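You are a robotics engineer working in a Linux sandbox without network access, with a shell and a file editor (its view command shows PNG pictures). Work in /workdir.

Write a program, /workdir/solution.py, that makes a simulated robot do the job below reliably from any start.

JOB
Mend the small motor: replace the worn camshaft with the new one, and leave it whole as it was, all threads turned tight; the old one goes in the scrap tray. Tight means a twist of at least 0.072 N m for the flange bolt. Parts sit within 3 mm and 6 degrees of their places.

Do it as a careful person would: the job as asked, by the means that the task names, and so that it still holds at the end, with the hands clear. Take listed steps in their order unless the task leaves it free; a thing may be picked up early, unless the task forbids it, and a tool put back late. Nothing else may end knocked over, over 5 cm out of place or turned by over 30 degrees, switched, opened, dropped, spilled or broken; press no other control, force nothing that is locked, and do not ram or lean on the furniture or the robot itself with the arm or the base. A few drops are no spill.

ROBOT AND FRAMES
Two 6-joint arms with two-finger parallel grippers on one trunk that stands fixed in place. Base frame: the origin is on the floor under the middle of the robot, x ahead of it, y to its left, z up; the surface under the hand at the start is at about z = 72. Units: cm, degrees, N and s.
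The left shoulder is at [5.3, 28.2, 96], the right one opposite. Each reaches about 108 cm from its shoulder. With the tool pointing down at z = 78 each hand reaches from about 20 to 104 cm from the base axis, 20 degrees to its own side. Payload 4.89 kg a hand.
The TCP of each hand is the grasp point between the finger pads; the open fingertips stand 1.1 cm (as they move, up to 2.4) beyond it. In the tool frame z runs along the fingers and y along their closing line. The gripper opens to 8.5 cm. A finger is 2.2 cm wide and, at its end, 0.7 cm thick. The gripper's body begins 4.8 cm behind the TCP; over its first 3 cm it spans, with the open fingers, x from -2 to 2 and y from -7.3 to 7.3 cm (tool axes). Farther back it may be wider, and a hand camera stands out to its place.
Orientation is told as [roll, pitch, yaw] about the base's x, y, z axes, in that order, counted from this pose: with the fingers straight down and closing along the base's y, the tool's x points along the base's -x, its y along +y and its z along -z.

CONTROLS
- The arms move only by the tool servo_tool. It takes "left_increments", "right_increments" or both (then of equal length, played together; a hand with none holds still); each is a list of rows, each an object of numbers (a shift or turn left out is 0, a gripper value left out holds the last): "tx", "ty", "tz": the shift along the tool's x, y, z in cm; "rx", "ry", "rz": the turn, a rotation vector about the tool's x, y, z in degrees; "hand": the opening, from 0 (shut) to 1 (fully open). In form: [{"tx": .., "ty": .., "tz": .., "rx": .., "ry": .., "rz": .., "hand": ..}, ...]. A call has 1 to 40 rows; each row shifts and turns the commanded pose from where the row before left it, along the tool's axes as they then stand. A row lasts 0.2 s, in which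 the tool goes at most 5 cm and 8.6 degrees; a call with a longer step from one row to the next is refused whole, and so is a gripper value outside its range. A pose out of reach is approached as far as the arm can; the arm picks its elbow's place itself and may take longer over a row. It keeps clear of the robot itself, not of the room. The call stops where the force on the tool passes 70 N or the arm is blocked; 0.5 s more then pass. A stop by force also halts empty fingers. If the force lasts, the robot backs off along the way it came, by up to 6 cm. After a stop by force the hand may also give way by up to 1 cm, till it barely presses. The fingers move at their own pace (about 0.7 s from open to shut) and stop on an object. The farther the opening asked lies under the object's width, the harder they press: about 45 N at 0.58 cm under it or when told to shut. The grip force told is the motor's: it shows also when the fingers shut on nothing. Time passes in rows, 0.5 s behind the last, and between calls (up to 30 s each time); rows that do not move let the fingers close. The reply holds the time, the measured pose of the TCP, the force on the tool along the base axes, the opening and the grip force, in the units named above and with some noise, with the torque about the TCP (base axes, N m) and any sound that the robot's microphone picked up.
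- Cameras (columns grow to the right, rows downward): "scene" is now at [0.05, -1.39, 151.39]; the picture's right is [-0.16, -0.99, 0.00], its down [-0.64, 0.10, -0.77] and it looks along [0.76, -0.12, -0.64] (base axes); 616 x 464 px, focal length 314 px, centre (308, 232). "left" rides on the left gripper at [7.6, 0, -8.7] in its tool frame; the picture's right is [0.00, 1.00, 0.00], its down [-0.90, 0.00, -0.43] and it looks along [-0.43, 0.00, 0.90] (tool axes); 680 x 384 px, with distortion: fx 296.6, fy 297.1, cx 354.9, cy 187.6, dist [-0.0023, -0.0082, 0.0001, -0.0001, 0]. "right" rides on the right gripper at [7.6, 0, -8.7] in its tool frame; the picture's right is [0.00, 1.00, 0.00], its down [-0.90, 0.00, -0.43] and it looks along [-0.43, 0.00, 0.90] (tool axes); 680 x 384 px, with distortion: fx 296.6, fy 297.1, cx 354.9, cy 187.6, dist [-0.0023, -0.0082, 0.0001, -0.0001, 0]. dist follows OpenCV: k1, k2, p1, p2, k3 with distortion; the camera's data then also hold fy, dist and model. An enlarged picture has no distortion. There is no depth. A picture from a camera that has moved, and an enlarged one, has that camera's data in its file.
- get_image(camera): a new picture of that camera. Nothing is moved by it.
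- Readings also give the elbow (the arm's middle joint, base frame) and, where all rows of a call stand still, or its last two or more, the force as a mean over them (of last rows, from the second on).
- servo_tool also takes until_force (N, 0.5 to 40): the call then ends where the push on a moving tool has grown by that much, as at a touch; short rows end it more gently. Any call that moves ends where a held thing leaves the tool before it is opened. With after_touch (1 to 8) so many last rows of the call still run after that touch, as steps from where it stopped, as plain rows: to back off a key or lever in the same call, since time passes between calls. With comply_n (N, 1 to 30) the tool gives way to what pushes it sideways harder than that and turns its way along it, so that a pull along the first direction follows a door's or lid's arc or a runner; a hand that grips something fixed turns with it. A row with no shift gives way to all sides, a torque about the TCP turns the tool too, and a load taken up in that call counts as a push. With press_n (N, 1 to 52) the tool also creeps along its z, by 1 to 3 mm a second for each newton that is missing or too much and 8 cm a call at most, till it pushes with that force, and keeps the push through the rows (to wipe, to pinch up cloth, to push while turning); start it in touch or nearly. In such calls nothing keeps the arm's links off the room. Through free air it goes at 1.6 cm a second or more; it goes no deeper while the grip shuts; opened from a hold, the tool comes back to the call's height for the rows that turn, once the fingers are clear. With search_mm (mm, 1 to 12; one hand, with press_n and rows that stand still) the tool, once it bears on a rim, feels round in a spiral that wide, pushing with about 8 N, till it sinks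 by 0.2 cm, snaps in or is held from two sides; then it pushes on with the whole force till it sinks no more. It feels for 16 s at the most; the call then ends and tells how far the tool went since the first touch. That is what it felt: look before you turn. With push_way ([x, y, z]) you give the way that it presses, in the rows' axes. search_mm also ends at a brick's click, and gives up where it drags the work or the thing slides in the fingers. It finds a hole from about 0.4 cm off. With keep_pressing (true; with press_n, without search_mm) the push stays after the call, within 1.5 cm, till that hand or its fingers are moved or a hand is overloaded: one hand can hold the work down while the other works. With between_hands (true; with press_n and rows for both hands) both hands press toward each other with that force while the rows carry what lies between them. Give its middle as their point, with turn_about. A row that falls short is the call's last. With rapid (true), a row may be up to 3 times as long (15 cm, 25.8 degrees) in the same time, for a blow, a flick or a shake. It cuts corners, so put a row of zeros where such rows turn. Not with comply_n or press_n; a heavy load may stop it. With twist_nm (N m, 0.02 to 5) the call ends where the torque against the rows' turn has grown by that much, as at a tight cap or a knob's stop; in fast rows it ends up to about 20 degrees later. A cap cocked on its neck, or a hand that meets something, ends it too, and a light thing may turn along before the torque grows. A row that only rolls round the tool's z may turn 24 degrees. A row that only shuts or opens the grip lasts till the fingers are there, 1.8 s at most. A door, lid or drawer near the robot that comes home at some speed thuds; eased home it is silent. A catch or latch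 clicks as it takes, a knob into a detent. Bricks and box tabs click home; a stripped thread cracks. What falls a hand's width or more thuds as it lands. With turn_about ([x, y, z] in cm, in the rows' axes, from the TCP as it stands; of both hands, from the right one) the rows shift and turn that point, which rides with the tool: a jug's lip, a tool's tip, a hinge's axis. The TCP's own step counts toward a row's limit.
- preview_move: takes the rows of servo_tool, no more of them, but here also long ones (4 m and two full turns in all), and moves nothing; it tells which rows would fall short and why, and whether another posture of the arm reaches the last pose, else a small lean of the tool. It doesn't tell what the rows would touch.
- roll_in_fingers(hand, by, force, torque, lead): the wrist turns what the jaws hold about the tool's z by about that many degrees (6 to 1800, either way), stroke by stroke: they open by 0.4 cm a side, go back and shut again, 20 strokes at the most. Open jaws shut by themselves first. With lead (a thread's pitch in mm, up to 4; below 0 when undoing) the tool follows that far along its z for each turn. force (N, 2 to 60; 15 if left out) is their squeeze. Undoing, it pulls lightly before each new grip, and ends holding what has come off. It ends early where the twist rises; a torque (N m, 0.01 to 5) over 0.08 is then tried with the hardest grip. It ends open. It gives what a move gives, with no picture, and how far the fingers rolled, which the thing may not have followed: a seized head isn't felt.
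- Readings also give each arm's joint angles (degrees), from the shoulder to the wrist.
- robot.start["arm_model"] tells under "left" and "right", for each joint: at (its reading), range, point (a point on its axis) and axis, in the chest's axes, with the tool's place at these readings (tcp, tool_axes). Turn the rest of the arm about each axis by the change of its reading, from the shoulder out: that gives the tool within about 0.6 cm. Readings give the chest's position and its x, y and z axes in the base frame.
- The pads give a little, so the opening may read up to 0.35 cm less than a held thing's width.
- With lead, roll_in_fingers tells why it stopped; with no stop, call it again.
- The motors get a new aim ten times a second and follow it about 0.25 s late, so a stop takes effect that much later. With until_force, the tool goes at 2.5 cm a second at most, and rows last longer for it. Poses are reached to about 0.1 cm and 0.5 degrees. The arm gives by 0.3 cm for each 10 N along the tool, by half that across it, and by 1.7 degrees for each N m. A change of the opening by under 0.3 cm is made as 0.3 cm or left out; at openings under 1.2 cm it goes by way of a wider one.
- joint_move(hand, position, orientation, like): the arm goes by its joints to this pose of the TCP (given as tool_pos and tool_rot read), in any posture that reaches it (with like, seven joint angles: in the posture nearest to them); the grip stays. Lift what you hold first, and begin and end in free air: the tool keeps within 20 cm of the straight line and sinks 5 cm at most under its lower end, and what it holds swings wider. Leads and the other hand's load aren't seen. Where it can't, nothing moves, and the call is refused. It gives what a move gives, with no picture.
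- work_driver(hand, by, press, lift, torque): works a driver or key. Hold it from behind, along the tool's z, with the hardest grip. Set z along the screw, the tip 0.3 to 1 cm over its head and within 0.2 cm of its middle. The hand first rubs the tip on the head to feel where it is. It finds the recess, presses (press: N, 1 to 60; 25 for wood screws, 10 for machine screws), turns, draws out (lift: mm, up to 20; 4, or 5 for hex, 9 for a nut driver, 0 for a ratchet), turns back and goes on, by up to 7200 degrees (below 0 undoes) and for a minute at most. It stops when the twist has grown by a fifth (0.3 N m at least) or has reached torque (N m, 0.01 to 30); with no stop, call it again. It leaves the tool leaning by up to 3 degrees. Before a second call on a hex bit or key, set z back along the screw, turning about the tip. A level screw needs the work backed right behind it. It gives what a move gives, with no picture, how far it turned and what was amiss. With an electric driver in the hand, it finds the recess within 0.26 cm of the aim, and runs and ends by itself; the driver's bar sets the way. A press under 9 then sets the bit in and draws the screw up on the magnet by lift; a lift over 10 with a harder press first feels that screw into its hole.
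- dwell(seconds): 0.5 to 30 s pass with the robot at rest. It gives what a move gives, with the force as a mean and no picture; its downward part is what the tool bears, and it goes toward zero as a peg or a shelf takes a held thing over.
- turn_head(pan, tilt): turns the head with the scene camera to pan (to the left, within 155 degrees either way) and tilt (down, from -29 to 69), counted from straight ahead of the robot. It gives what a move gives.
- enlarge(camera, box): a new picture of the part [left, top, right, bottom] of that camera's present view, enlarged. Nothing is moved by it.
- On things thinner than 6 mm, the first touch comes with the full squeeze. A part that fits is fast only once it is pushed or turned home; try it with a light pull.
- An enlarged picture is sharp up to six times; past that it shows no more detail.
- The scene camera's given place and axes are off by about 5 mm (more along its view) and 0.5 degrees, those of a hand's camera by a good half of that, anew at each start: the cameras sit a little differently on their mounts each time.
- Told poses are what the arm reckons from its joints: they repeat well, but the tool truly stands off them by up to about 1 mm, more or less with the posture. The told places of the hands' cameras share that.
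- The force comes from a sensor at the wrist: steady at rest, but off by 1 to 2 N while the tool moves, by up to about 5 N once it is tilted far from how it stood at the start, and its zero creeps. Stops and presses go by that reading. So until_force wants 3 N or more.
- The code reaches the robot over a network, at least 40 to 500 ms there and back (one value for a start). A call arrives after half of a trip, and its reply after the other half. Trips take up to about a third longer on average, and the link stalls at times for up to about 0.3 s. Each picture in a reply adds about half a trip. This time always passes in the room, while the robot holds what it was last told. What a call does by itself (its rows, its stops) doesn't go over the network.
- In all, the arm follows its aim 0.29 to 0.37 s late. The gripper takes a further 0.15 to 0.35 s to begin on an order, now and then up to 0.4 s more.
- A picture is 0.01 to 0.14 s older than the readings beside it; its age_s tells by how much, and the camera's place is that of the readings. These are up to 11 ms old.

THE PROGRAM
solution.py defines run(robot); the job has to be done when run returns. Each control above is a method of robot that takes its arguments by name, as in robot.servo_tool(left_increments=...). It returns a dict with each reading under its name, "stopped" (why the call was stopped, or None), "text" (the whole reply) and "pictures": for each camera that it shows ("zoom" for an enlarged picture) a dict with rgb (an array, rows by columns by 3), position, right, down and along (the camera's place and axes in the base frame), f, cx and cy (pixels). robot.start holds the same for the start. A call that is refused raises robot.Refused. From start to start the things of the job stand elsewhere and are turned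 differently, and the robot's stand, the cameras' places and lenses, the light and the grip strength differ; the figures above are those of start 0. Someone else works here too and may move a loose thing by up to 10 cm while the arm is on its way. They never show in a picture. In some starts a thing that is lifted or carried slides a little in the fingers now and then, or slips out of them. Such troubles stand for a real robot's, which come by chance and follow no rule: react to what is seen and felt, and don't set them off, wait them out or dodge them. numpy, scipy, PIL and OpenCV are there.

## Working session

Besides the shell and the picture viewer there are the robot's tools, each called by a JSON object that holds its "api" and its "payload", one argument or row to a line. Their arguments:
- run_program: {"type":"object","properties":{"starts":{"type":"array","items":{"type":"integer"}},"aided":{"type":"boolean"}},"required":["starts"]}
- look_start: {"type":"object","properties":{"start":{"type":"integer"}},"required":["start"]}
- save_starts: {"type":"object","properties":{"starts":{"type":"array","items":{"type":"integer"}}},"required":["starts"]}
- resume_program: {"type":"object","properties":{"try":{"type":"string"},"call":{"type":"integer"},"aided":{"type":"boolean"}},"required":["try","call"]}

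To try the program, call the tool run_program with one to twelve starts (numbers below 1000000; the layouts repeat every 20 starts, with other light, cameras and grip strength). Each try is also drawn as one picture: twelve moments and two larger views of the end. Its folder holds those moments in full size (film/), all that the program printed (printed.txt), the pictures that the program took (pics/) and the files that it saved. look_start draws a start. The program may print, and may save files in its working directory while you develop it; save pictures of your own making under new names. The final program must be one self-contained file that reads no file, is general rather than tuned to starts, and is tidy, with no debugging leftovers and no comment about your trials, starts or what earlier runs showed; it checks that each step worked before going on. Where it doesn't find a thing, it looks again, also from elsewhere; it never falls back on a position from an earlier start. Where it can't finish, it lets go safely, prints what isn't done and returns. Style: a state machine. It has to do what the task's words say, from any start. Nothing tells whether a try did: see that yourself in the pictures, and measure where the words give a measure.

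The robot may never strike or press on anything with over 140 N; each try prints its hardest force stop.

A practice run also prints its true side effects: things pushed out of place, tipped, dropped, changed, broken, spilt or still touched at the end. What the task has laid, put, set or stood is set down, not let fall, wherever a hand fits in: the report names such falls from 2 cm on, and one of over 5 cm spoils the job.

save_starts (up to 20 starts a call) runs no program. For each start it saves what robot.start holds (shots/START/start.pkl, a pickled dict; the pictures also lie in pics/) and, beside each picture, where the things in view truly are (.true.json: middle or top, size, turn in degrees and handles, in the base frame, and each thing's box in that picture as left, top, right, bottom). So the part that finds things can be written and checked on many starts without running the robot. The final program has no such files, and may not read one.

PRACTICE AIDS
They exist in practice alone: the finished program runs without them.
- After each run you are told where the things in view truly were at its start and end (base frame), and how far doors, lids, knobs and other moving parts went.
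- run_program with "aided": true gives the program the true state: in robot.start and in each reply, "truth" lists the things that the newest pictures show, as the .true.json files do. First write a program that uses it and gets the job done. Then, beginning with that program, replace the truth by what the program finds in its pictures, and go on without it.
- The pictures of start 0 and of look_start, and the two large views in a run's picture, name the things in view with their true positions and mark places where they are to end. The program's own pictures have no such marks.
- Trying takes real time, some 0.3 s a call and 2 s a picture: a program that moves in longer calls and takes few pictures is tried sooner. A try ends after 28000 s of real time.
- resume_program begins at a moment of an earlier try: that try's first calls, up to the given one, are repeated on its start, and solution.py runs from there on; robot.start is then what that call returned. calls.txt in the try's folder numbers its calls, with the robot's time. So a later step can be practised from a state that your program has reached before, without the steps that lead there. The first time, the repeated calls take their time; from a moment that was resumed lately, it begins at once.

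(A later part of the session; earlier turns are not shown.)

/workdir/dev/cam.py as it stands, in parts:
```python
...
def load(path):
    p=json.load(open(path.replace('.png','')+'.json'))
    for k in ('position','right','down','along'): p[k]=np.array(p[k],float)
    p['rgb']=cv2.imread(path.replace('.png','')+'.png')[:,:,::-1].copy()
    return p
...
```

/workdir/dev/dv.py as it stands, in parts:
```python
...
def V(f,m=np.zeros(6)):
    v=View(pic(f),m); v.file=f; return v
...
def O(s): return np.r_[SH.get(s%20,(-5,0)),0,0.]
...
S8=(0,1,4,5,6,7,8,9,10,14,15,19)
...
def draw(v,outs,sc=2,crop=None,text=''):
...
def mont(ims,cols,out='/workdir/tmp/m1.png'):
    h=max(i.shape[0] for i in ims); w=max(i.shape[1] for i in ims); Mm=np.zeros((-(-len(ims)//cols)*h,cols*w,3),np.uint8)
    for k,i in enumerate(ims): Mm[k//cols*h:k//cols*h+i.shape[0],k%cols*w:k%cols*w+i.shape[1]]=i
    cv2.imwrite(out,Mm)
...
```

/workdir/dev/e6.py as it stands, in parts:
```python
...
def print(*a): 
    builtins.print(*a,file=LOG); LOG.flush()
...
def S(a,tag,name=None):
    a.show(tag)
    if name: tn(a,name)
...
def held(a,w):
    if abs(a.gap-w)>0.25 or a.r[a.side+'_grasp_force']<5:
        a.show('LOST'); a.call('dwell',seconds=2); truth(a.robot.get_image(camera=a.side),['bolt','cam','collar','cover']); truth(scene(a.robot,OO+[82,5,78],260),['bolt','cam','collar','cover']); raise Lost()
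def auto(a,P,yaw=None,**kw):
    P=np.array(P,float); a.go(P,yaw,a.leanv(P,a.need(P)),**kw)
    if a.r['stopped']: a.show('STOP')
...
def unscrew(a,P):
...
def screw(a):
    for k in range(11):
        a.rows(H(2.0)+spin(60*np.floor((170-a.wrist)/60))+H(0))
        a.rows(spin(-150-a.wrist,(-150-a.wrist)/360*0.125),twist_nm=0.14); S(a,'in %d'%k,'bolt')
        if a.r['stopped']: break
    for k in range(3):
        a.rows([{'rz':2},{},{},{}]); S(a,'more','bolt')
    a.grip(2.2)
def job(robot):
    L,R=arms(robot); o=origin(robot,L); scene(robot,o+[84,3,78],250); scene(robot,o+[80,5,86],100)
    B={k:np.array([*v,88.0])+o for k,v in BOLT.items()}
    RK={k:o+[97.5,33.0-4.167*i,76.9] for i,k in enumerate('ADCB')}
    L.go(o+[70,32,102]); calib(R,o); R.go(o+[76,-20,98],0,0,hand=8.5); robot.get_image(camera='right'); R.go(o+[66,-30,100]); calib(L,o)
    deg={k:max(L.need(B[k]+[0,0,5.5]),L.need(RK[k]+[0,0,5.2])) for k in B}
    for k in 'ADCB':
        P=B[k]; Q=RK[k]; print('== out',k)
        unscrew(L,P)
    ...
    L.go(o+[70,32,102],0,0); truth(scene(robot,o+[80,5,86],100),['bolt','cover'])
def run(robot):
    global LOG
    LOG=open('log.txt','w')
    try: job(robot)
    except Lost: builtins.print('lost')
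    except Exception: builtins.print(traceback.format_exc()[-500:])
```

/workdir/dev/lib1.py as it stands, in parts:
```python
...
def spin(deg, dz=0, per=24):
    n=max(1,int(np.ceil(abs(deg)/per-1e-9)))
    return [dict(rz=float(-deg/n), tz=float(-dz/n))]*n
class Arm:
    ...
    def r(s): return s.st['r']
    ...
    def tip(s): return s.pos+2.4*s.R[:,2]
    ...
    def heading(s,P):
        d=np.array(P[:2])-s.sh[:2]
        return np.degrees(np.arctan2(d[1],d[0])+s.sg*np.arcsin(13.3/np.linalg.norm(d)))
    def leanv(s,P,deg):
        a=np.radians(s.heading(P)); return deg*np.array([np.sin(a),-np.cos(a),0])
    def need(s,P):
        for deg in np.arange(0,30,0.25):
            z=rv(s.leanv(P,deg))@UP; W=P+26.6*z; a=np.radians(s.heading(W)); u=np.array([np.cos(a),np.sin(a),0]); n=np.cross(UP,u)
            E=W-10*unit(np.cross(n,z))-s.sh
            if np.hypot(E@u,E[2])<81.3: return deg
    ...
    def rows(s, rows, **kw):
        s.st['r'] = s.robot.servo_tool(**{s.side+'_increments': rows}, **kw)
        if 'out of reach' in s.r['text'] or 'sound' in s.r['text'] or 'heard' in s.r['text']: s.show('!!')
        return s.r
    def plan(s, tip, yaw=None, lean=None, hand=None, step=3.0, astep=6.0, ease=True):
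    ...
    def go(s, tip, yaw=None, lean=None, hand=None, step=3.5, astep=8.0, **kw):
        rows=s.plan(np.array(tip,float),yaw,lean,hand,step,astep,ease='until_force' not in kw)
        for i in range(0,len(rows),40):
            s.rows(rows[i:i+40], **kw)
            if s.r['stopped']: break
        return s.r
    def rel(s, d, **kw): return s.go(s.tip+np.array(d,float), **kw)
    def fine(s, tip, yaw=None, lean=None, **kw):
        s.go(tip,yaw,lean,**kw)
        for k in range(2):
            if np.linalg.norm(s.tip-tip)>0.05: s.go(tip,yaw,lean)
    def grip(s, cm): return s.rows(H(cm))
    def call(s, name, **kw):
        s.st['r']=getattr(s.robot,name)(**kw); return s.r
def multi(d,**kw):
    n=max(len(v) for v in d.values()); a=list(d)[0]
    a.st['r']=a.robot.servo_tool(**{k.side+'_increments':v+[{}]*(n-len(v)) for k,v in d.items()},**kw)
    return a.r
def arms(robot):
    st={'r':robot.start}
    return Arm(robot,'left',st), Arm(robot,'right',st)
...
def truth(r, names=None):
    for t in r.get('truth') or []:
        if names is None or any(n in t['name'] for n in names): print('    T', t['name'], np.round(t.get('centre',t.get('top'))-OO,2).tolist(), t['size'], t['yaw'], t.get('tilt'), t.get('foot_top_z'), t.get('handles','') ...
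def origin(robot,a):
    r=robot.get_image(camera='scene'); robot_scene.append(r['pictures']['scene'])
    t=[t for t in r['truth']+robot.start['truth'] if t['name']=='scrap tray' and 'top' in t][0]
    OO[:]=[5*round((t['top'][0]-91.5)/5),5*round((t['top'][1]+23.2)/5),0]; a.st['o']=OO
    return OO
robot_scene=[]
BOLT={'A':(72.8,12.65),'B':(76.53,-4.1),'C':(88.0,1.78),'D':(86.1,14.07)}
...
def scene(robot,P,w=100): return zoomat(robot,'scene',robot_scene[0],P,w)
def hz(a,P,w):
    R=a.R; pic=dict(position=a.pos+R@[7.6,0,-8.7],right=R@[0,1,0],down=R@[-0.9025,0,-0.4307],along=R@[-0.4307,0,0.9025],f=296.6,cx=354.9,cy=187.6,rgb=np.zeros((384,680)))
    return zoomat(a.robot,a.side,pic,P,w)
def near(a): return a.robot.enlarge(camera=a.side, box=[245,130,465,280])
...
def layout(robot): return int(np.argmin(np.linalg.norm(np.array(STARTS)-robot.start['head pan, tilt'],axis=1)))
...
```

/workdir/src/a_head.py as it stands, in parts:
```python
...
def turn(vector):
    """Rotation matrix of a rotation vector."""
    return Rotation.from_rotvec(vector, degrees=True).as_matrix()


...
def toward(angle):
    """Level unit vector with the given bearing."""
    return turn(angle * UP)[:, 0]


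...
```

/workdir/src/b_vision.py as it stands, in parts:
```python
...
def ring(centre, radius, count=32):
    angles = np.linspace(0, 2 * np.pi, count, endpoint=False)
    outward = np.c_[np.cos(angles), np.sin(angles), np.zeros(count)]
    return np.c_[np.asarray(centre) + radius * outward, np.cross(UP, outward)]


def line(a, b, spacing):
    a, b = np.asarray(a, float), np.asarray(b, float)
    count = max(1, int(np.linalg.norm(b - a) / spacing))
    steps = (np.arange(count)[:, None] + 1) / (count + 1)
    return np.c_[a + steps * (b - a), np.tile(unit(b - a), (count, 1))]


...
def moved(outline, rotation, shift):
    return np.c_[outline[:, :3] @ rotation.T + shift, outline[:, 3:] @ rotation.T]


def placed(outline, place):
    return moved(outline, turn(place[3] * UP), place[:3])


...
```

View /workdir/tmp/m1.png

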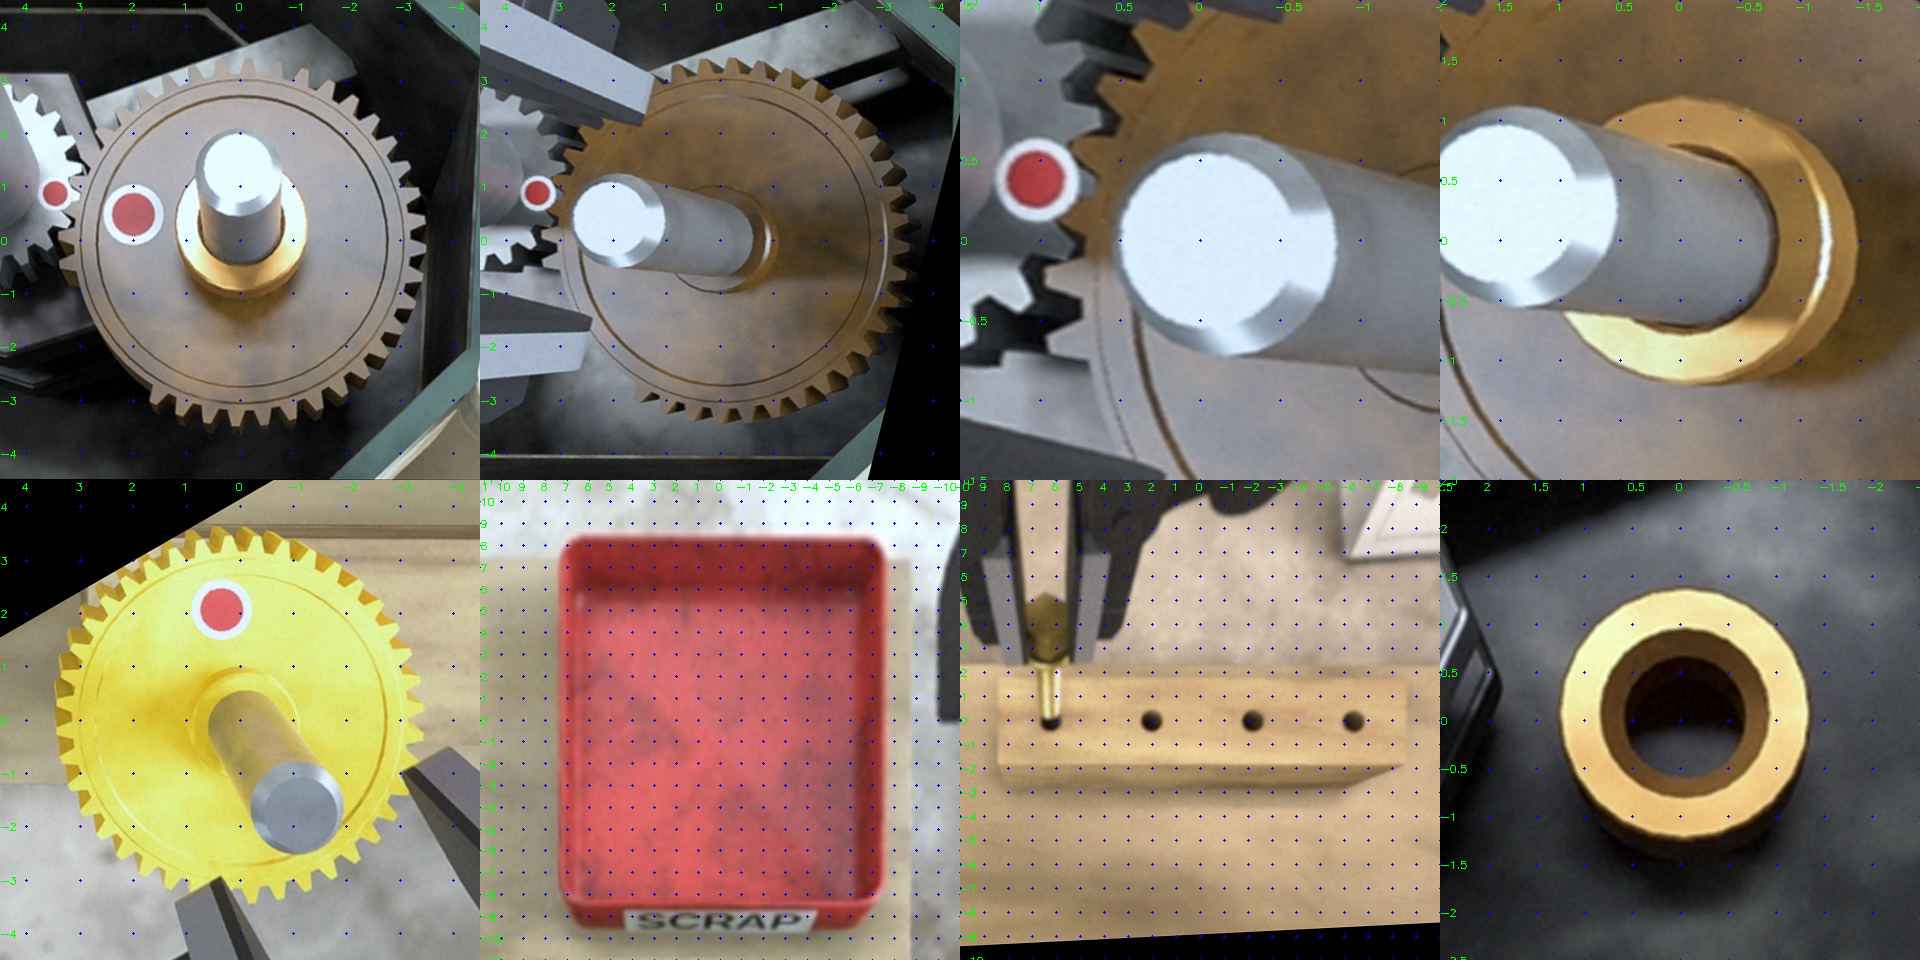

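```bash
cd /workdir && cat >> dev/dv.py <<'E'
X8=pickle.load(open('/workdir/tmp/cal.pkl','rb'))
def nth(k,h):
    for s in S8:
        fs=sorted(glob.glob(f'/workdir/runs/008_start{s}/pics/*.png'))
        n=len(fs)-(2 if s in (5,6,8,10,15,19) else 0)
        if k+33<n: yield s,V(fs[k+33],X8[s,h][4:] if h else np.zeros(6))
def ln(a,b,n): return line(a,b,np.linalg.norm(np.subtract(a,b))/(n+.5))
E
cat > tmp/a.py <<'E'
exec(open('dev/dv.py').read())
def dims(name,items,f,d0,reaches=(.2,.1,.06),fr=.5):
    vs=[(v,np.array(p,float)+O(s)) for k,h,p in items for s,v in nth(k,h)]
    def lay(d):
        m=f(d); return [(v,placed(o,p),c) for v,p in vs for o,c in m]
    d,q=fit(lay,d0,np.ones(len(d0))*fr,reaches); print(name,d,round(q,2))
    for i in (0,-2): ims.append(draw(vs[i][0],[placed(np.vstack([o for o,c in f(d)]),vs[i][1])],crop=320))
    return d
ims=[]; R='right';L='left'
def teeth(d):
    z,rt,rr,wt,wr,ph=d; t=np.vstack([ln((rr,-wr,z),(rt,-wt,z),1),ln((rt,-wt,z),(rt,wt,z),1),ln((rt,wt,z),(rr,wr,z),1)])
    return np.vstack([moved(t,turn((ph*10+a)*UP),0) for a in np.arange(44)*360/44])
cam=(79.1,1.2,84.4,76); new=(75.5,-17.5,80.2,10)
dims('dot',[(7,R,cam),(27,R,cam),(26,R,cam)],lambda d:[(ring(d[:3],d[3]),RED)],[2.08,0,0,.4])
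dims('dotnew',[(21,R,new),(22,R,new),(17,R,new),(6,R,new)],lambda d:[(ring(d[:3],d[3]),RED)],[2.08,0,0,.4])
dims('crankdot',[(k,R,(80.3,6,84.4,256)) for k in (7,8,13,19,27)],lambda d:[(ring(d[:3],d[3]),RED)],[1.38,0,0,.22])
dims('teeth',[(7,R,cam),(13,R,cam),(8,R,cam)],lambda d:[(moved(teeth(d[:6]),np.eye(3),[*d[6:],0]),ANY)],[0,3.38,3.05,.06,.17,.41,0,0],(.1,.06,.05))
dims('teethnew',[(21,R,new),(22,R,new)],lambda d:[(moved(teeth(d[:6]),np.eye(3),[*d[6:],0]),ANY)],[0,3.38,3.05,.06,.17,.41,0,0],(.1,.06,.05))
dims('top',[(7,R,cam),(13,R,cam),(27,R,cam),(8,R,cam)],lambda d:[(ring(d[:3],d[3]),ANY)],[0,0,3.3,.53],(.08,.05))
dims('chamfer',[(7,R,cam),(13,R,cam),(27,R,cam),(8,R,cam)],lambda d:[(ring(d[:3],d[3]),ANY)],[0,0,3.05,.7],(.08,.05))
dims('collar',[(7,R,cam),(8,R,cam),(10,R,cam),(31,R,cam)],lambda d:[(np.vstack([ring(d[:3],d[3]),ring(d[:3],d[4])]),ANY)],[0,0,.9,1.2,.74],(.08,.05))
dims('bush',[(19,R,(79.1,1.2,79.5,0)),(23,R,(79.1,1.2,79.5,0)),(14,R,(79.1,1.2,79.5,0))],lambda d:[(np.vstack([ring(d[:3],d[3]),ring(d[:3],d[4])]),ANY)],[0,0,0,1.28,.87],(.15,.08))
dims('rack',[(k,L,(97.5,26.75,76.9,0)) for k in (-17,-16,-12,-11,-21,-23)],lambda d:[(np.vstack([ring((d[0],d[1]+d[4]*i,d[2]),d[3],16) for i in (-1.5,-.5,.5,1.5)]),DARK)],[0,0,0,.45,4.167])
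mo=(80.3,6,87.6,0)
dims('holes',[(0,L,mo),(1,L,mo),(-18,L,mo),(-13,L,mo),(-8,L,mo),(-3,L,mo)],lambda d:[(np.vstack([ring((*d[2*i:2*i+2],d[8]),d[9],16) for i in range(4)]),DARK),(np.vstack([ring((*d[2*i:2*i+2],d[8]),d[10],16) for i in range(4)]),ANY)],[-7.546,6.669,-3.778,-10.112,7.684,-4.227,5.77,8.095,0,.45,1.0],(.15,.08))
dims('seal',[(0,L,mo),(1,L,mo)],lambda d:[(ring((0,0,d[0]),d[1]),DARK)],[1.4,1.78])
dims('boss',[(0,L,mo),(1,L,mo),(-22,L,mo),(-21,L,mo)],lambda d:[(ring((0,0,d[0]),d[1]),ANY)],[1.1,2.4],(.1,.06))
dims('cranktop',[(0,L,mo),(1,L,mo),(-22,L,mo),(-21,L,mo)],lambda d:[(ring((0,0,d[0]),d[1]),ANY)],[4.4,.8],(.1,.06))
dims('hex',[(-20,L,(72.754,12.669,88.6,0)),(-15,L,(86.07,14.095,88.6,0)),(-10,L,(87.984,1.773,88.6,0)),(-5,L,(76.522,-4.112,88.6,0))],lambda d:[(np.vstack([ln(d[0]*UP+d[1]*toward(a),d[0]*UP+d[1]*toward(a+60),4) for a in range(30,390,60)]+[ring((0,0,d[2]),d[3])]),ANY)],[0,.69,-.8,.85],(.1,.06))
mont(ims,7)
E
python3 tmp/a.py
```

```text
dot [ 2.088  0.    -0.086  0.395] 0.67
dotnew [ 2.091 -0.012 -0.039  0.385] 0.47
crankdot [ 1.342 -0.008 -0.048  0.22 ] 0.65
teeth [ 0.028  3.377  3.048  0.053  0.163  0.411 -0.015  0.006] 0.41
teethnew [0.112 3.375 3.044 0.043 0.153 0.408 0.052 0.014] 0.37
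top [-0.013  0.003  3.308  0.543] 0.58
chamfer [-0.016 -0.004  3.097  0.7  ] 0.64
collar [-0.019  0.005  0.917  1.187  0.747] 0.54
bush [-0.011 -0.028  0.13   1.283  0.865] 0.59
rack [-0.052 -0.083  0.044  0.417  4.202] 0.27
holes [ -7.562   6.629  -3.81  -10.08    7.627  -4.229   5.739   8.054   0.013   0.415   0.934] 0.3
seal [1.456 1.775] 0.52
boss [1.179 2.392] 0.33
cranktop [4.437 0.803] 0.55
hex [ 0.003  0.669 -0.786  0.845] 0.65
```

View /workdir/tmp/m1.png

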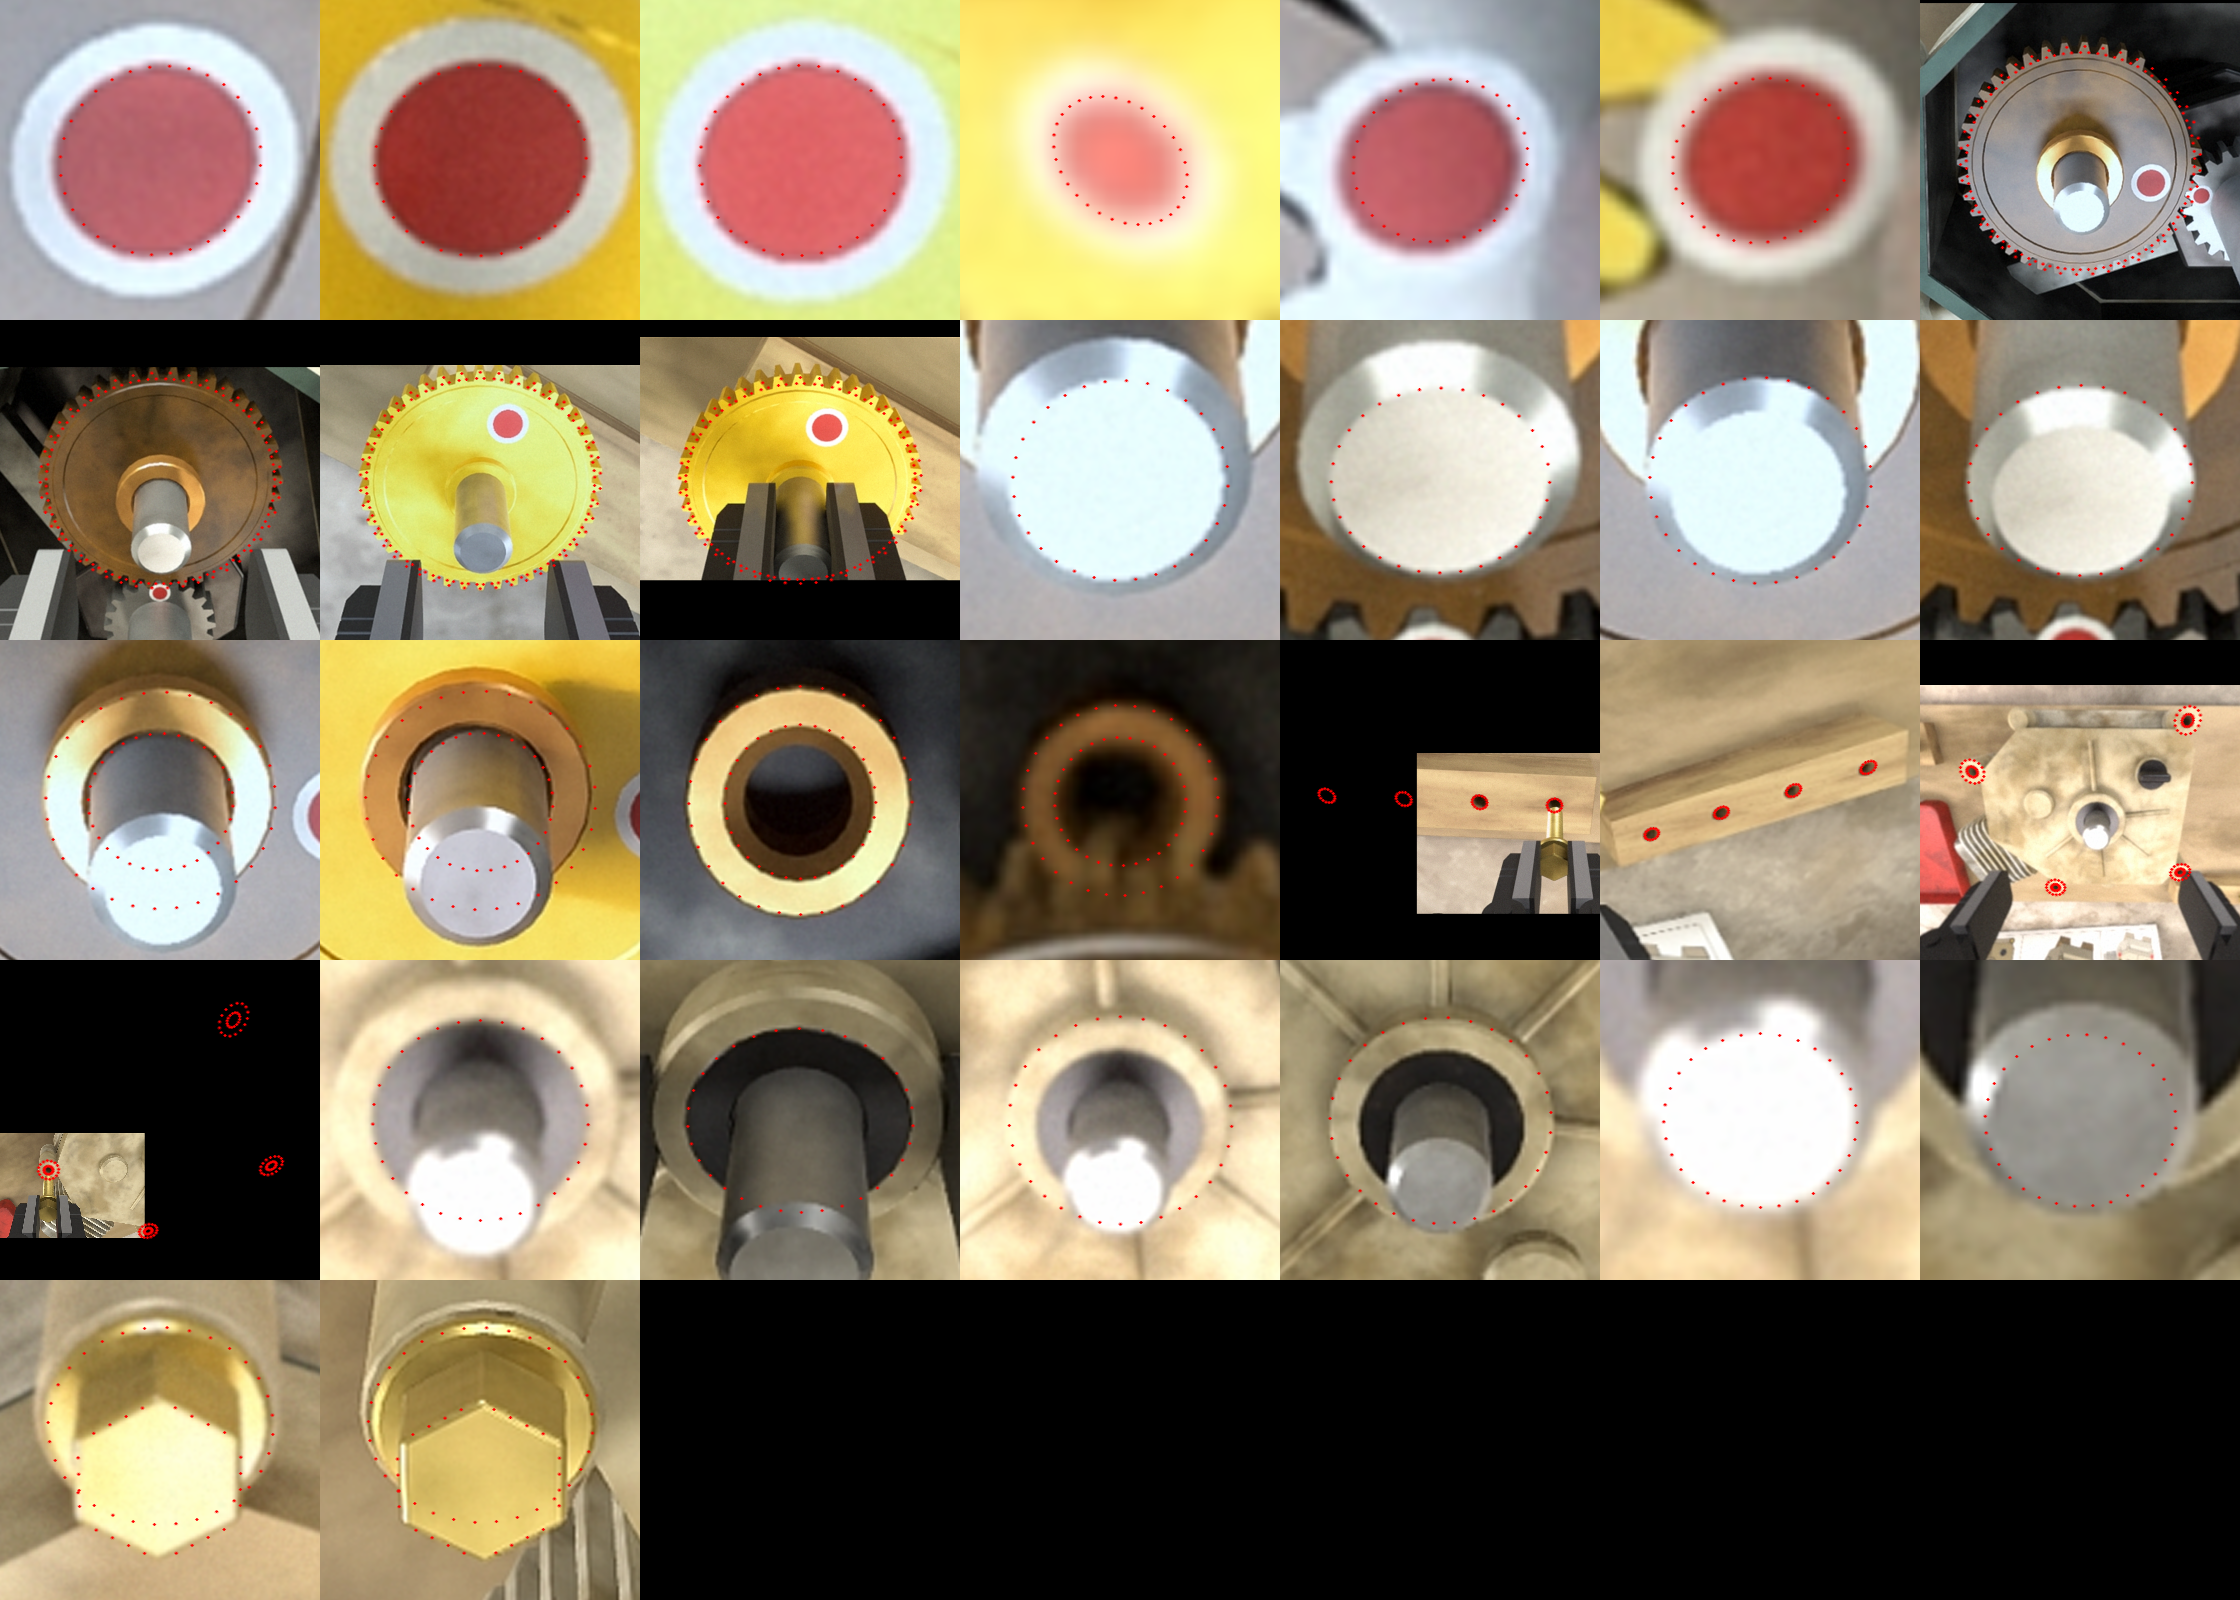

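```bash
cd /workdir && python3 - <<'E'
s=open('dev/e6.py').read()
a=s.index('def job(robot)'); b=s.index('def run(robot)')
job='''def allb(a,r=None): truth(r or a.r,['bolt','cover'])
def cal(a,o):
    for yaw,d in ((0,[0,0,4]),(110,[2,2,0]),(-110,[2,-3,0])):
        P=o+[80.3,6,97]+d; auto(a,P,a.heading(P)+yaw,hand=8.5); a.rows([{}]); a.robot.get_image(camera=a.side)
    a.rows(spin(-a.wrist))
def after(a,robot,o,name):
    a.grip(8.5); a.call('dwell',seconds=3); auto(a,np.r_[a.tip[:2],102],0); r=robot.get_image(camera=a.side); r2=scene(robot,o+[75,-8,75],260)
    ts=[t for t in r['truth']+r2['truth'] if name in t['name']]
    if ts:
        truth({'truth':ts[:1]}); c=np.array(ts[0]['centre']); 
        for yaw in (0,90): auto(a,np.r_[c[:2],95],yaw); a.rows([{}]); hz(a,c,200)
def job(robot):
    L,R=arms(robot); o=origin(robot,L); lay=layout(robot)
    multi({L:L.plan([55,38,104],0,0),R:R.plan([55,-38,104],0,0)}); L.call('turn_head',pan=0,tilt=42); robot_scene[0]=robot.get_image(camera='scene')['pictures']['scene']; scene(robot,[75,0,87],200); scene(robot,o+[80,5,86],100)
    cal(R,o); R.go(o+[66,-30,100]); cal(L,o)
    B={k:np.array([*v,88.0])+o for k,v in BOLT.items()}
    for k in 'ADCB':
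        P=B[k]; print('== out',k); unscrew(L,P); L.grip(2.2); auto(L,P+[0,0,2.5]); near(L); auto(L,P+[-1,0,6])
    print('== cover')
    P=o+[80.3,6.0,87.9]; K=o+[82,28.5,76.6]
    L.go(P+[0,0,8],0,0,hand=8.5); allb(L,robot.get_image(camera='left'))
    L.fine(P+[0,0,0.15],0,0,hand=6); L.grip(0); S(L,'gripped','cover'); zc=L.tip[2]
    for k in range(4):
        L.rel([0,0,0.5],step=0.2,until_force=14); L.rows([{}]*2); S(L,'lift','cover'); allb(L)
    L.rel([0,0,6.5],step=0.4,until_force=14); S(L,'lift','cover'); held(L,4.8); allb(L,robot.get_image(camera='left'))
    L.go([*K[:2],L.tip[2]],step=2.5); S(L,'carried','cover'); held(L,4.8)
    if lay in (0,1,2):
        L.go(K+[0,0,3],step=2.5); S(L,'low','cover'); held(L,4.8)
        L.rel([0,0,-5],step=0.25,until_force=8); S(L,'down','cover'); L.grip(6); L.rel([0,0,8],hand=8.5); allb(L,robot.get_image(camera='left'))
        L.rel([0,0,13]); r=robot.get_image(camera='left'); L.rel([0,0,-13])
        L.fine(K+[0,0,0.15],0,0,hand=6); L.grip(0); S(L,'gripped','cover')
        L.rel([0,0,19.6],step=2.5); S(L,'lift','cover'); held(L,4.8)
        L.fine(P+[0,0,8.4],0,0,step=2.5); S(L,'over','cover'); held(L,4.8); robot.get_image(camera='left')
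        L.go(P-[0,0,0.5],step=0.25,until_force=8); S(L,'in','cover')
        L.grip(6); L.rel([0,0,8],hand=8.5); S(L,'released','cover'); allb(L,robot.get_image(camera='left'))
        for k in 'CABD':
            P=B[k]; print('== in',k); auto(L,P+[-1,0,6],0,hand=2.4); auto(L,P+[0,0,2.7]); r=near(L)
            t=[t for t in r['truth'] if 'bolt' in t['name'] and np.linalg.norm(np.array(t['centre'][:2])-P[:2])<2][0]
            L.fine(P+[0,0,0.75],(t['yaw']+30)%60-30,L.leanv(P,L.need(P+[0,0,1.2])))
            screw(L); auto(L,P+[0,0,2]); L.rows(spin(-L.wrist)); near(L); auto(L,P+[-1,0,6])
        L.go(o+[80.3,6,97],0,0,hand=8.5); allb(L,robot.get_image(camera='left')); L.go(o+[70,32,102],0,0); return
    after(L,robot,o,'cover'); allb(L,robot.get_image(camera='left')); L.go(o+[70,32,102],0,0)
    print('== collar')
    C=o+[79.1,1.2,84.8]; G=o+[62,-10,72.1]; f=[0.5,0.6,0.75,1,0.55,0.9][lay%6]
    auto(R,C+[0,0,11],0); R.fine(C+[0,0,4],76,0,hand=3.6); R.fine(C,76,0); R.grip(1.9); R.rel([0,0,4],step=0.4,until_force=8); R.rel([0,0,4])
    R.rows(R.plan([*(C+(G-C)*f)[:2],R.tip[2]],None,None,None,1.5)[:-4]+[dict(r,hand=0.5) for r in R.plan([*(C+(G-C)*f)[:2],R.tip[2]],None,None,None,1.5)[-4:]]); after(R,robot,o,'collar')
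    print('== worn')
    R.go(C+[0,0,11],76,0,hand=2.6); R.fine(C+[0,0,4]); R.fine(C+[0,0,0.6]); R.grip(0); R.rel([0,0,9],step=0.4,until_force=12); held(R,1.2)
    auto(R,o+[[79,-10,95],[88,-22,95],[62,-22,95]][lay%3],0); after(R,robot,o,'worn')
    print('== new')
    N=o+[75.5,-17.5,81.2]
    auto(R,N+[0,0,14],-60,hand=2.6); R.fine(N+[0,0,4],-150,0); R.fine(N); R.grip(0); R.rel([0,0,4],step=0.4,until_force=12); R.rel([0,0,9.5]); held(R,1.2)
    R.go(o+[[60,0,88],[77,-10,94.7],[76,-13,94.7]][lay%3],-110); after(R,robot,o,'new')
'''
open('dev/e7.py','w').write(s[:a]+job+s[b:])
E
cat dev/lib1.py dev/e7.py > solution.py
```

```text
(no output)
```

{"api": "run_program", "payload": {
  "starts": [0,1,2,3,4,5,6,7,8],
  "aided": true
}}

```text
start 0: the program ran to its end; ended at 815 s after 267 calls; force stops 0; side effects: none; picture: runs/009_start0/film.png
truly, at the start (base frame, cm): new camshaft middle [75.5, -17.5, 78.7], turned 10.0 degrees; side cover middle [80.4, 5.0, 87.4], turned -90.0 degrees; flange bolt middle [72.8, 12.6, 86.1], turned -90.0 degrees; flange bolt middle [76.5, -4.1, 86.1], turned -90.0 degrees; flange bolt middle [86.1, 14.1, 86.1], turned -90.0 degrees; scrap tray top [91.5, -23.2, 73.9], turned -90.0 degrees; small motor middle [81.5, 2.4, 82.7], turned -90.0 degrees
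truly, at the end (base frame, cm): new camshaft middle [75.5, -17.5, 78.7], turned 10.0 degrees; side cover middle [80.4, 5.0, 87.4], turned -90.0 degrees; flange bolt middle [72.8, 12.6, 86.1], turned 152.0 degrees; flange bolt middle [76.5, -4.1, 86.1], turned 153.0 degrees; flange bolt middle [88.0, 1.8, 86.1], turned 150.0 degrees; flange bolt middle [86.1, 14.0, 86.1], turned 156.0 degrees; scrap tray top [91.5, -23.2, 73.9], turned -90.0 degrees; wire brush middle [84.0, -40.0, 74.0], turned -6.0 degrees; scrap tray middle [91.5, -23.2, 75.1], turned -90.0 degrees; small motor middle [81.5, 2.4, 82.7], turned -90.0 degrees; 12 mm tee wrench middle [102.8, 53.2, 78.2], turned -92.0 degrees; scrubbing brush middle [93.7, -53.0, 76.2], turned 5.0 degrees

start 1: the program ran to its end; ended at 727 s after 265 calls; force stops 0; side effects: none; picture: runs/009_start1/film.png
truly, at the start (base frame, cm): new camshaft middle [65.5, -12.5, 78.7], turned 10.0 degrees; side cover middle [70.4, 10.0, 87.4], turned -90.0 degrees; flange bolt middle [62.8, 17.6, 86.1], turned -90.0 degrees; flange bolt middle [66.5, 0.9, 86.1], turned -90.0 degrees; flange bolt middle [78.0, 6.8, 86.1], turned -90.0 degrees; flange bolt middle [76.1, 19.1, 86.1], turned -90.0 degrees; scrap tray top [81.5, -18.2, 73.9], turned -90.0 degrees; small motor middle [71.5, 7.4, 82.7], turned -90.0 degrees; wire brush middle [74.0, -35.0, 74.0], turned -6.0 degrees; scrap tray middle [81.5, -18.2, 75.1], turned -90.0 degrees; engine board middle [76.5, 8.0, 74.4], turned -90.0 degrees; scrubbing brush middle [83.7, -48.0, 76.2], turned 5.0 degrees
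truly, at the end (base frame, cm): new camshaft middle [65.5, -12.5, 78.7], turned 10.0 degrees; side cover middle [70.4, 10.0, 87.4], turned -90.0 degrees; flange bolt middle [62.8, 17.7, 86.1], turned 153.0 degrees; flange bolt middle [66.6, 0.9, 86.1], turned 139.0 degrees; flange bolt middle [78.0, 6.8, 86.1], turned 147.0 degrees; flange bolt middle [76.1, 19.1, 86.1], turned 114.0 degrees; scrap tray top [81.5, -18.2, 73.9], turned -90.0 degrees; wire brush middle [74.0, -35.0, 74.0], turned -6.0 degrees; scrap tray middle [81.5, -18.2, 75.1], turned -90.0 degrees; small motor middle [71.5, 7.4, 82.7], turned -90.0 degrees; 12 mm tee wrench middle [92.8, 58.2, 78.2], turned -92.0 degrees; scrubbing brush middle [83.7, -48.0, 76.2], turned 5.0 degrees; spanner middle [92.2, 54.9, 77.8], turned 178.0 degrees

start 2: the program ran to its end; ended at 744 s after 272 calls; force stops 0; side effects: none; picture: runs/009_start2/film.png
truly, at the start (base frame, cm): new camshaft middle [70.5, -17.5, 78.7], turned 10.0 degrees; side cover middle [75.4, 5.0, 87.4], turned -90.0 degrees; flange bolt middle [67.8, 12.6, 86.1], turned -90.0 degrees; flange bolt middle [71.5, -4.1, 86.1], turned -90.0 degrees; flange bolt middle [83.0, 1.8, 86.1], turned -90.0 degrees; flange bolt middle [81.1, 14.1, 86.1], turned -90.0 degrees; scrap tray top [86.5, -23.2, 73.9], turned -90.0 degrees; small motor middle [76.5, 2.4, 82.7], turned -90.0 degrees
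truly, at the end (base frame, cm): new camshaft middle [70.5, -17.5, 78.7], turned 10.0 degrees; side cover middle [75.4, 5.1, 87.4], turned -90.0 degrees; flange bolt middle [67.9, 12.8, 86.1], turned -19.0 degrees; flange bolt middle [71.5, -4.0, 86.1], turned 143.0 degrees; flange bolt middle [83.0, 1.8, 86.1], turned 143.0 degrees; flange bolt middle [81.2, 14.1, 86.1], turned 117.0 degrees; scrap tray top [86.5, -23.2, 73.9], turned -90.0 degrees; wire brush middle [79.0, -40.0, 74.0], turned -6.0 degrees; scrap tray middle [86.5, -23.2, 75.1], turned -90.0 degrees; small motor middle [76.5, 2.5, 82.7], turned -90.0 degrees; 12 mm tee wrench middle [97.8, 53.2, 78.2], turned -92.0 degrees; scrubbing brush middle [88.7, -53.0, 76.2], turned 5.0 degrees; spanner middle [97.2, 49.9, 77.8], turned 178.0 degrees

start 3: the program ran to its end; ended at 586 s after 204 calls; force stops 0; side effects: cc cam worn was dropped, not set down; picture: runs/009_start3/film.png
truly, at the start (base frame, cm): new camshaft middle [70.5, -17.5, 78.7], turned 10.0 degrees; side cover middle [75.4, 5.0, 87.4], turned -90.0 degrees; flange bolt middle [67.8, 12.6, 86.1], turned -90.0 degrees; flange bolt middle [71.5, -4.1, 86.1], turned -90.0 degrees; flange bolt middle [83.0, 1.8, 86.1], turned -90.0 degrees; flange bolt middle [81.1, 14.1, 86.1], turned -90.0 degrees; scrap tray top [86.5, -23.2, 73.9], turned -90.0 degrees; wire brush middle [79.0, -40.0, 74.0], turned -6.0 degrees; scrap tray middle [86.5, -23.2, 75.1], turned -90.0 degrees; scrubbing brush middle [88.7, -53.0, 76.2], turned 5.0 degrees; small motor middle [76.5, 2.4, 82.7], turned -90.0 degrees
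truly, at the end (base frame, cm): new camshaft middle [55.0, 0.0, 76.8], turned 56.0 degrees; thrust collar middle [53.1, -18.3, 72.3], turned -101.0 degrees; side cover middle [77.1, 27.6, 76.1], turned -90.0 degrees; flange bolt middle [69.5, 35.2, 75.9], turned 166.0 degrees; flange bolt middle [73.3, 18.5, 75.9], turned 155.0 degrees; flange bolt middle [84.7, 24.3, 75.9], turned 161.0 degrees; flange bolt middle [82.8, 36.7, 75.9], turned 169.0 degrees; worn camshaft middle [74.0, -10.1, 78.3], turned -1.0 degrees; scrap tray top [86.5, -23.2, 73.9], turned -90.0 degrees; small motor middle [76.5, 2.5, 82.7], turned -90.0 degrees; engine board middle [81.5, 3.0, 74.4], turned -90.0 degrees; 12 mm tee wrench middle [97.8, 53.2, 78.2], turned -92.0 degrees; spanner middle [97.2, 49.9, 77.8], turned 178.0 degrees

start 4: the program ran to its end; ended at 519 s after 199 calls; force stops 0; side effects: cc cam worn was dropped, not set down; picture: runs/009_start4/film.png
truly, at the start (base frame, cm): new camshaft middle [70.5, -17.5, 78.7], turned 10.0 degrees; side cover middle [75.4, 5.0, 87.4], turned -90.0 degrees; flange bolt middle [67.8, 12.6, 86.1], turned -90.0 degrees; flange bolt middle [71.5, -4.1, 86.1], turned -90.0 degrees; flange bolt middle [83.0, 1.8, 86.1], turned -90.0 degrees; flange bolt middle [81.1, 14.1, 86.1], turned -90.0 degrees; scrap tray top [86.5, -23.2, 73.9], turned -90.0 degrees; wire brush middle [79.0, -40.0, 74.0], turned -6.0 degrees; scrap tray middle [86.5, -23.2, 75.1], turned -90.0 degrees; scrubbing brush middle [88.7, -53.0, 76.2], turned 5.0 degrees; small motor middle [76.5, 2.4, 82.7], turned -90.0 degrees
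truly, at the end (base frame, cm): new camshaft middle [72.1, -10.0, 78.3], turned 53.0 degrees; thrust collar middle [66.9, -3.5, 73.8], turned -108.0 degrees; side cover middle [77.1, 27.5, 76.1], turned -90.0 degrees; flange bolt middle [69.5, 35.2, 75.9], turned 165.0 degrees; flange bolt middle [73.2, 18.6, 75.9], turned 135.0 degrees; flange bolt middle [84.7, 24.3, 75.9], turned 165.0 degrees; flange bolt middle [82.8, 36.6, 75.9], turned 165.0 degrees; worn camshaft middle [82.9, -22.0, 78.7], turned 0.0 degrees; small motor middle [76.5, 2.4, 82.7], turned -90.0 degrees; engine board middle [81.5, 3.0, 74.4], turned -90.0 degrees; scrap tray middle [86.5, -23.2, 75.1], turned -90.0 degrees; wire brush middle [79.0, -40.0, 74.0], turned -6.0 degrees; 12 mm tee wrench middle [97.8, 53.2, 78.2], turned -92.0 degrees; spanner middle [97.2, 49.9, 77.8], turned 178.0 degrees

start 5: the program ran to its end; ended at 533 s after 201 calls; force stops 0; side effects: cc cam worn was dropped, not set down; picture: runs/009_start5/film.png
truly, at the start (base frame, cm): new camshaft middle [70.5, -17.5, 78.7], turned 10.0 degrees; side cover middle [75.4, 5.0, 87.4], turned -90.0 degrees; flange bolt middle [67.8, 12.6, 86.1], turned -90.0 degrees; flange bolt middle [71.5, -4.1, 86.1], turned -90.0 degrees; flange bolt middle [81.1, 14.1, 86.1], turned -90.0 degrees; scrap tray top [86.5, -23.2, 73.9], turned -90.0 degrees; wire brush middle [79.0, -40.0, 74.0], turned -6.0 degrees; scrap tray middle [86.5, -23.2, 75.1], turned -90.0 degrees; small motor middle [76.5, 2.4, 82.7], turned -90.0 degrees
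truly, at the end (base frame, cm): new camshaft middle [71.1, -13.0, 78.3], turned 52.0 degrees; thrust collar middle [63.5, -7.2, 72.3], turned -109.0 degrees; side cover middle [77.0, 27.5, 76.1], turned -90.0 degrees; flange bolt middle [69.4, 35.1, 75.9], turned 166.0 degrees; flange bolt middle [73.2, 18.4, 75.9], turned 155.0 degrees; flange bolt middle [84.6, 24.2, 75.9], turned 161.0 degrees; flange bolt middle [82.7, 36.5, 75.9], turned 74.0 degrees; worn camshaft middle [57.1, -22.0, 76.8], turned 1.0 degrees; scrap tray top [86.5, -23.2, 73.9], turned -90.0 degrees; small motor middle [76.5, 2.4, 82.7], turned -90.0 degrees; scrap tray middle [86.5, -23.2, 75.1], turned -90.0 degrees; engine board middle [81.5, 3.0, 74.4], turned -90.0 degrees; wire brush middle [79.0, -40.0, 74.0], turned -6.0 degrees; camshaft leaflet middle [110.9, -3.8, 85.3], turned -93.0 degrees; 12 mm tee wrench middle [97.8, 53.2, 78.2], turned -92.0 degrees; spanner middle [97.2, 49.9, 77.8], turned 178.0 degrees

start 6: the program ran to its end; ended at 565 s after 198 calls; force stops 0; side effects: cc cam worn was dropped, not set down; picture: runs/009_start6/film.png
truly, at the start (base frame, cm): new camshaft middle [70.5, -17.5, 78.7], turned 10.0 degrees; side cover middle [75.4, 5.0, 87.4], turned -90.0 degrees; flange bolt middle [67.8, 12.6, 86.1], turned -90.0 degrees; flange bolt middle [83.0, 1.8, 86.1], turned -90.0 degrees; flange bolt middle [81.1, 14.1, 86.1], turned -90.0 degrees; scrap tray top [86.5, -23.2, 73.9], turned -90.0 degrees; small motor middle [76.5, 2.4, 82.7], turned -90.0 degrees
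truly, at the end (base frame, cm): new camshaft middle [55.0, 0.1, 76.8], turned 52.0 degrees; thrust collar middle [67.3, -3.2, 73.8], turned -99.0 degrees; side cover middle [77.2, 27.5, 76.1], turned -90.0 degrees; flange bolt middle [69.6, 35.2, 75.9], turned 165.0 degrees; flange bolt middle [73.4, 18.4, 75.9], turned 161.0 degrees; flange bolt middle [84.8, 24.3, 75.9], turned 164.0 degrees; flange bolt middle [82.9, 36.7, 75.9], turned 106.0 degrees; worn camshaft middle [73.9, -9.9, 78.3], turned 1.0 degrees; scrap tray top [86.5, -23.2, 73.9], turned -90.0 degrees; small motor middle [76.5, 2.4, 82.7], turned -90.0 degrees; engine board middle [81.5, 3.0, 74.4], turned -90.0 degrees; 12 mm tee wrench middle [97.8, 53.2, 78.2], turned -92.0 degrees; spanner middle [97.2, 49.9, 77.8], turned 178.0 degrees

start 7: the program ran to its end; ended at 528 s after 200 calls; force stops 0; side effects: cc cam worn was dropped, not set down; picture: runs/009_start7/film.png
truly, at the start (base frame, cm): new camshaft middle [70.5, -17.5, 78.7], turned 10.0 degrees; side cover middle [75.4, 5.0, 87.4], turned -90.0 degrees; flange bolt middle [67.8, 12.7, 86.1], turned -90.0 degrees; flange bolt middle [71.5, -4.1, 86.1], turned -90.0 degrees; flange bolt middle [83.0, 1.8, 86.1], turned -90.0 degrees; scrap tray top [86.5, -23.2, 73.9], turned -90.0 degrees; wire brush middle [79.0, -40.0, 74.0], turned -6.0 degrees; small motor middle [76.5, 2.4, 82.7], turned -90.0 degrees; scrap tray middle [86.5, -23.2, 75.1], turned -90.0 degrees; scrubbing brush middle [88.7, -53.0, 76.2], turned 5.0 degrees; engine board middle [81.5, 3.0, 74.4], turned -90.0 degrees
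truly, at the end (base frame, cm): new camshaft middle [72.0, -10.0, 78.3], turned 52.0 degrees; thrust collar middle [75.6, -4.8, 73.8], turned -114.0 degrees; side cover middle [77.0, 27.6, 76.1], turned -90.0 degrees; flange bolt middle [69.5, 35.3, 75.9], turned 170.0 degrees; flange bolt middle [73.2, 18.5, 75.9], turned 165.0 degrees; flange bolt middle [84.6, 24.5, 75.9], turned -177.0 degrees; flange bolt middle [82.7, 36.7, 75.9], turned 165.0 degrees; worn camshaft middle [83.0, -22.0, 78.7], turned 1.0 degrees; small motor middle [76.5, 2.4, 82.7], turned -90.0 degrees; engine board middle [81.5, 3.0, 74.4], turned -90.0 degrees; scrap tray middle [86.5, -23.2, 75.1], turned -90.0 degrees; wire brush middle [79.0, -40.0, 74.0], turned -6.0 degrees; 12 mm tee wrench middle [97.7, 53.2, 78.2], turned -92.0 degrees; spanner middle [97.2, 50.0, 77.8], turned 178.0 degrees

start 8: the program ran to its end; ended at 524 s after 204 calls; force stops 0; side effects: cc cam worn was dropped, not set down; picture: runs/009_start8/film.png
truly, at the start (base frame, cm): new camshaft middle [70.5, -17.5, 78.7], turned 10.0 degrees; side cover middle [75.4, 5.0, 87.4], turned -90.0 degrees; flange bolt middle [67.8, 12.6, 86.1], turned -90.0 degrees; flange bolt middle [71.5, -4.1, 86.1], turned -90.0 degrees; flange bolt middle [83.0, 1.8, 86.1], turned -90.0 degrees; flange bolt middle [81.1, 14.1, 86.1], turned -90.0 degrees; scrap tray top [86.5, -23.2, 73.9], turned -90.0 degrees; small motor middle [76.5, 2.4, 82.7], turned -90.0 degrees; wire brush middle [79.0, -40.0, 74.0], turned -6.0 degrees
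truly, at the end (base frame, cm): new camshaft middle [71.1, -13.0, 78.3], turned 51.0 degrees; thrust collar middle [63.2, -4.9, 72.3], turned -105.0 degrees; side cover middle [77.2, 27.6, 76.1], turned -90.0 degrees; flange bolt middle [69.6, 35.3, 75.9], turned 167.0 degrees; flange bolt middle [73.3, 18.5, 75.9], turned 155.0 degrees; flange bolt middle [84.7, 24.4, 75.9], turned 161.0 degrees; flange bolt middle [82.9, 36.7, 75.9], turned 105.0 degrees; worn camshaft middle [57.1, -22.1, 76.8], turned 1.0 degrees; scrap tray top [86.5, -23.2, 73.9], turned -90.0 degrees; small motor middle [76.5, 2.4, 82.7], turned -90.0 degrees; scrap tray middle [86.5, -23.2, 75.1], turned -90.0 degrees; engine board middle [81.5, 3.0, 74.4], turned -90.0 degrees; wire brush middle [79.0, -40.0, 74.0], turned -6.0 degrees; 12 mm tee wrench middle [97.8, 53.2, 78.2], turned -92.0 degrees; spanner middle [97.2, 49.9, 77.8], turned 178.0 degrees; flat screwdriver middle [112.9, -27.9, 73.4], turned -27.0 degrees
```

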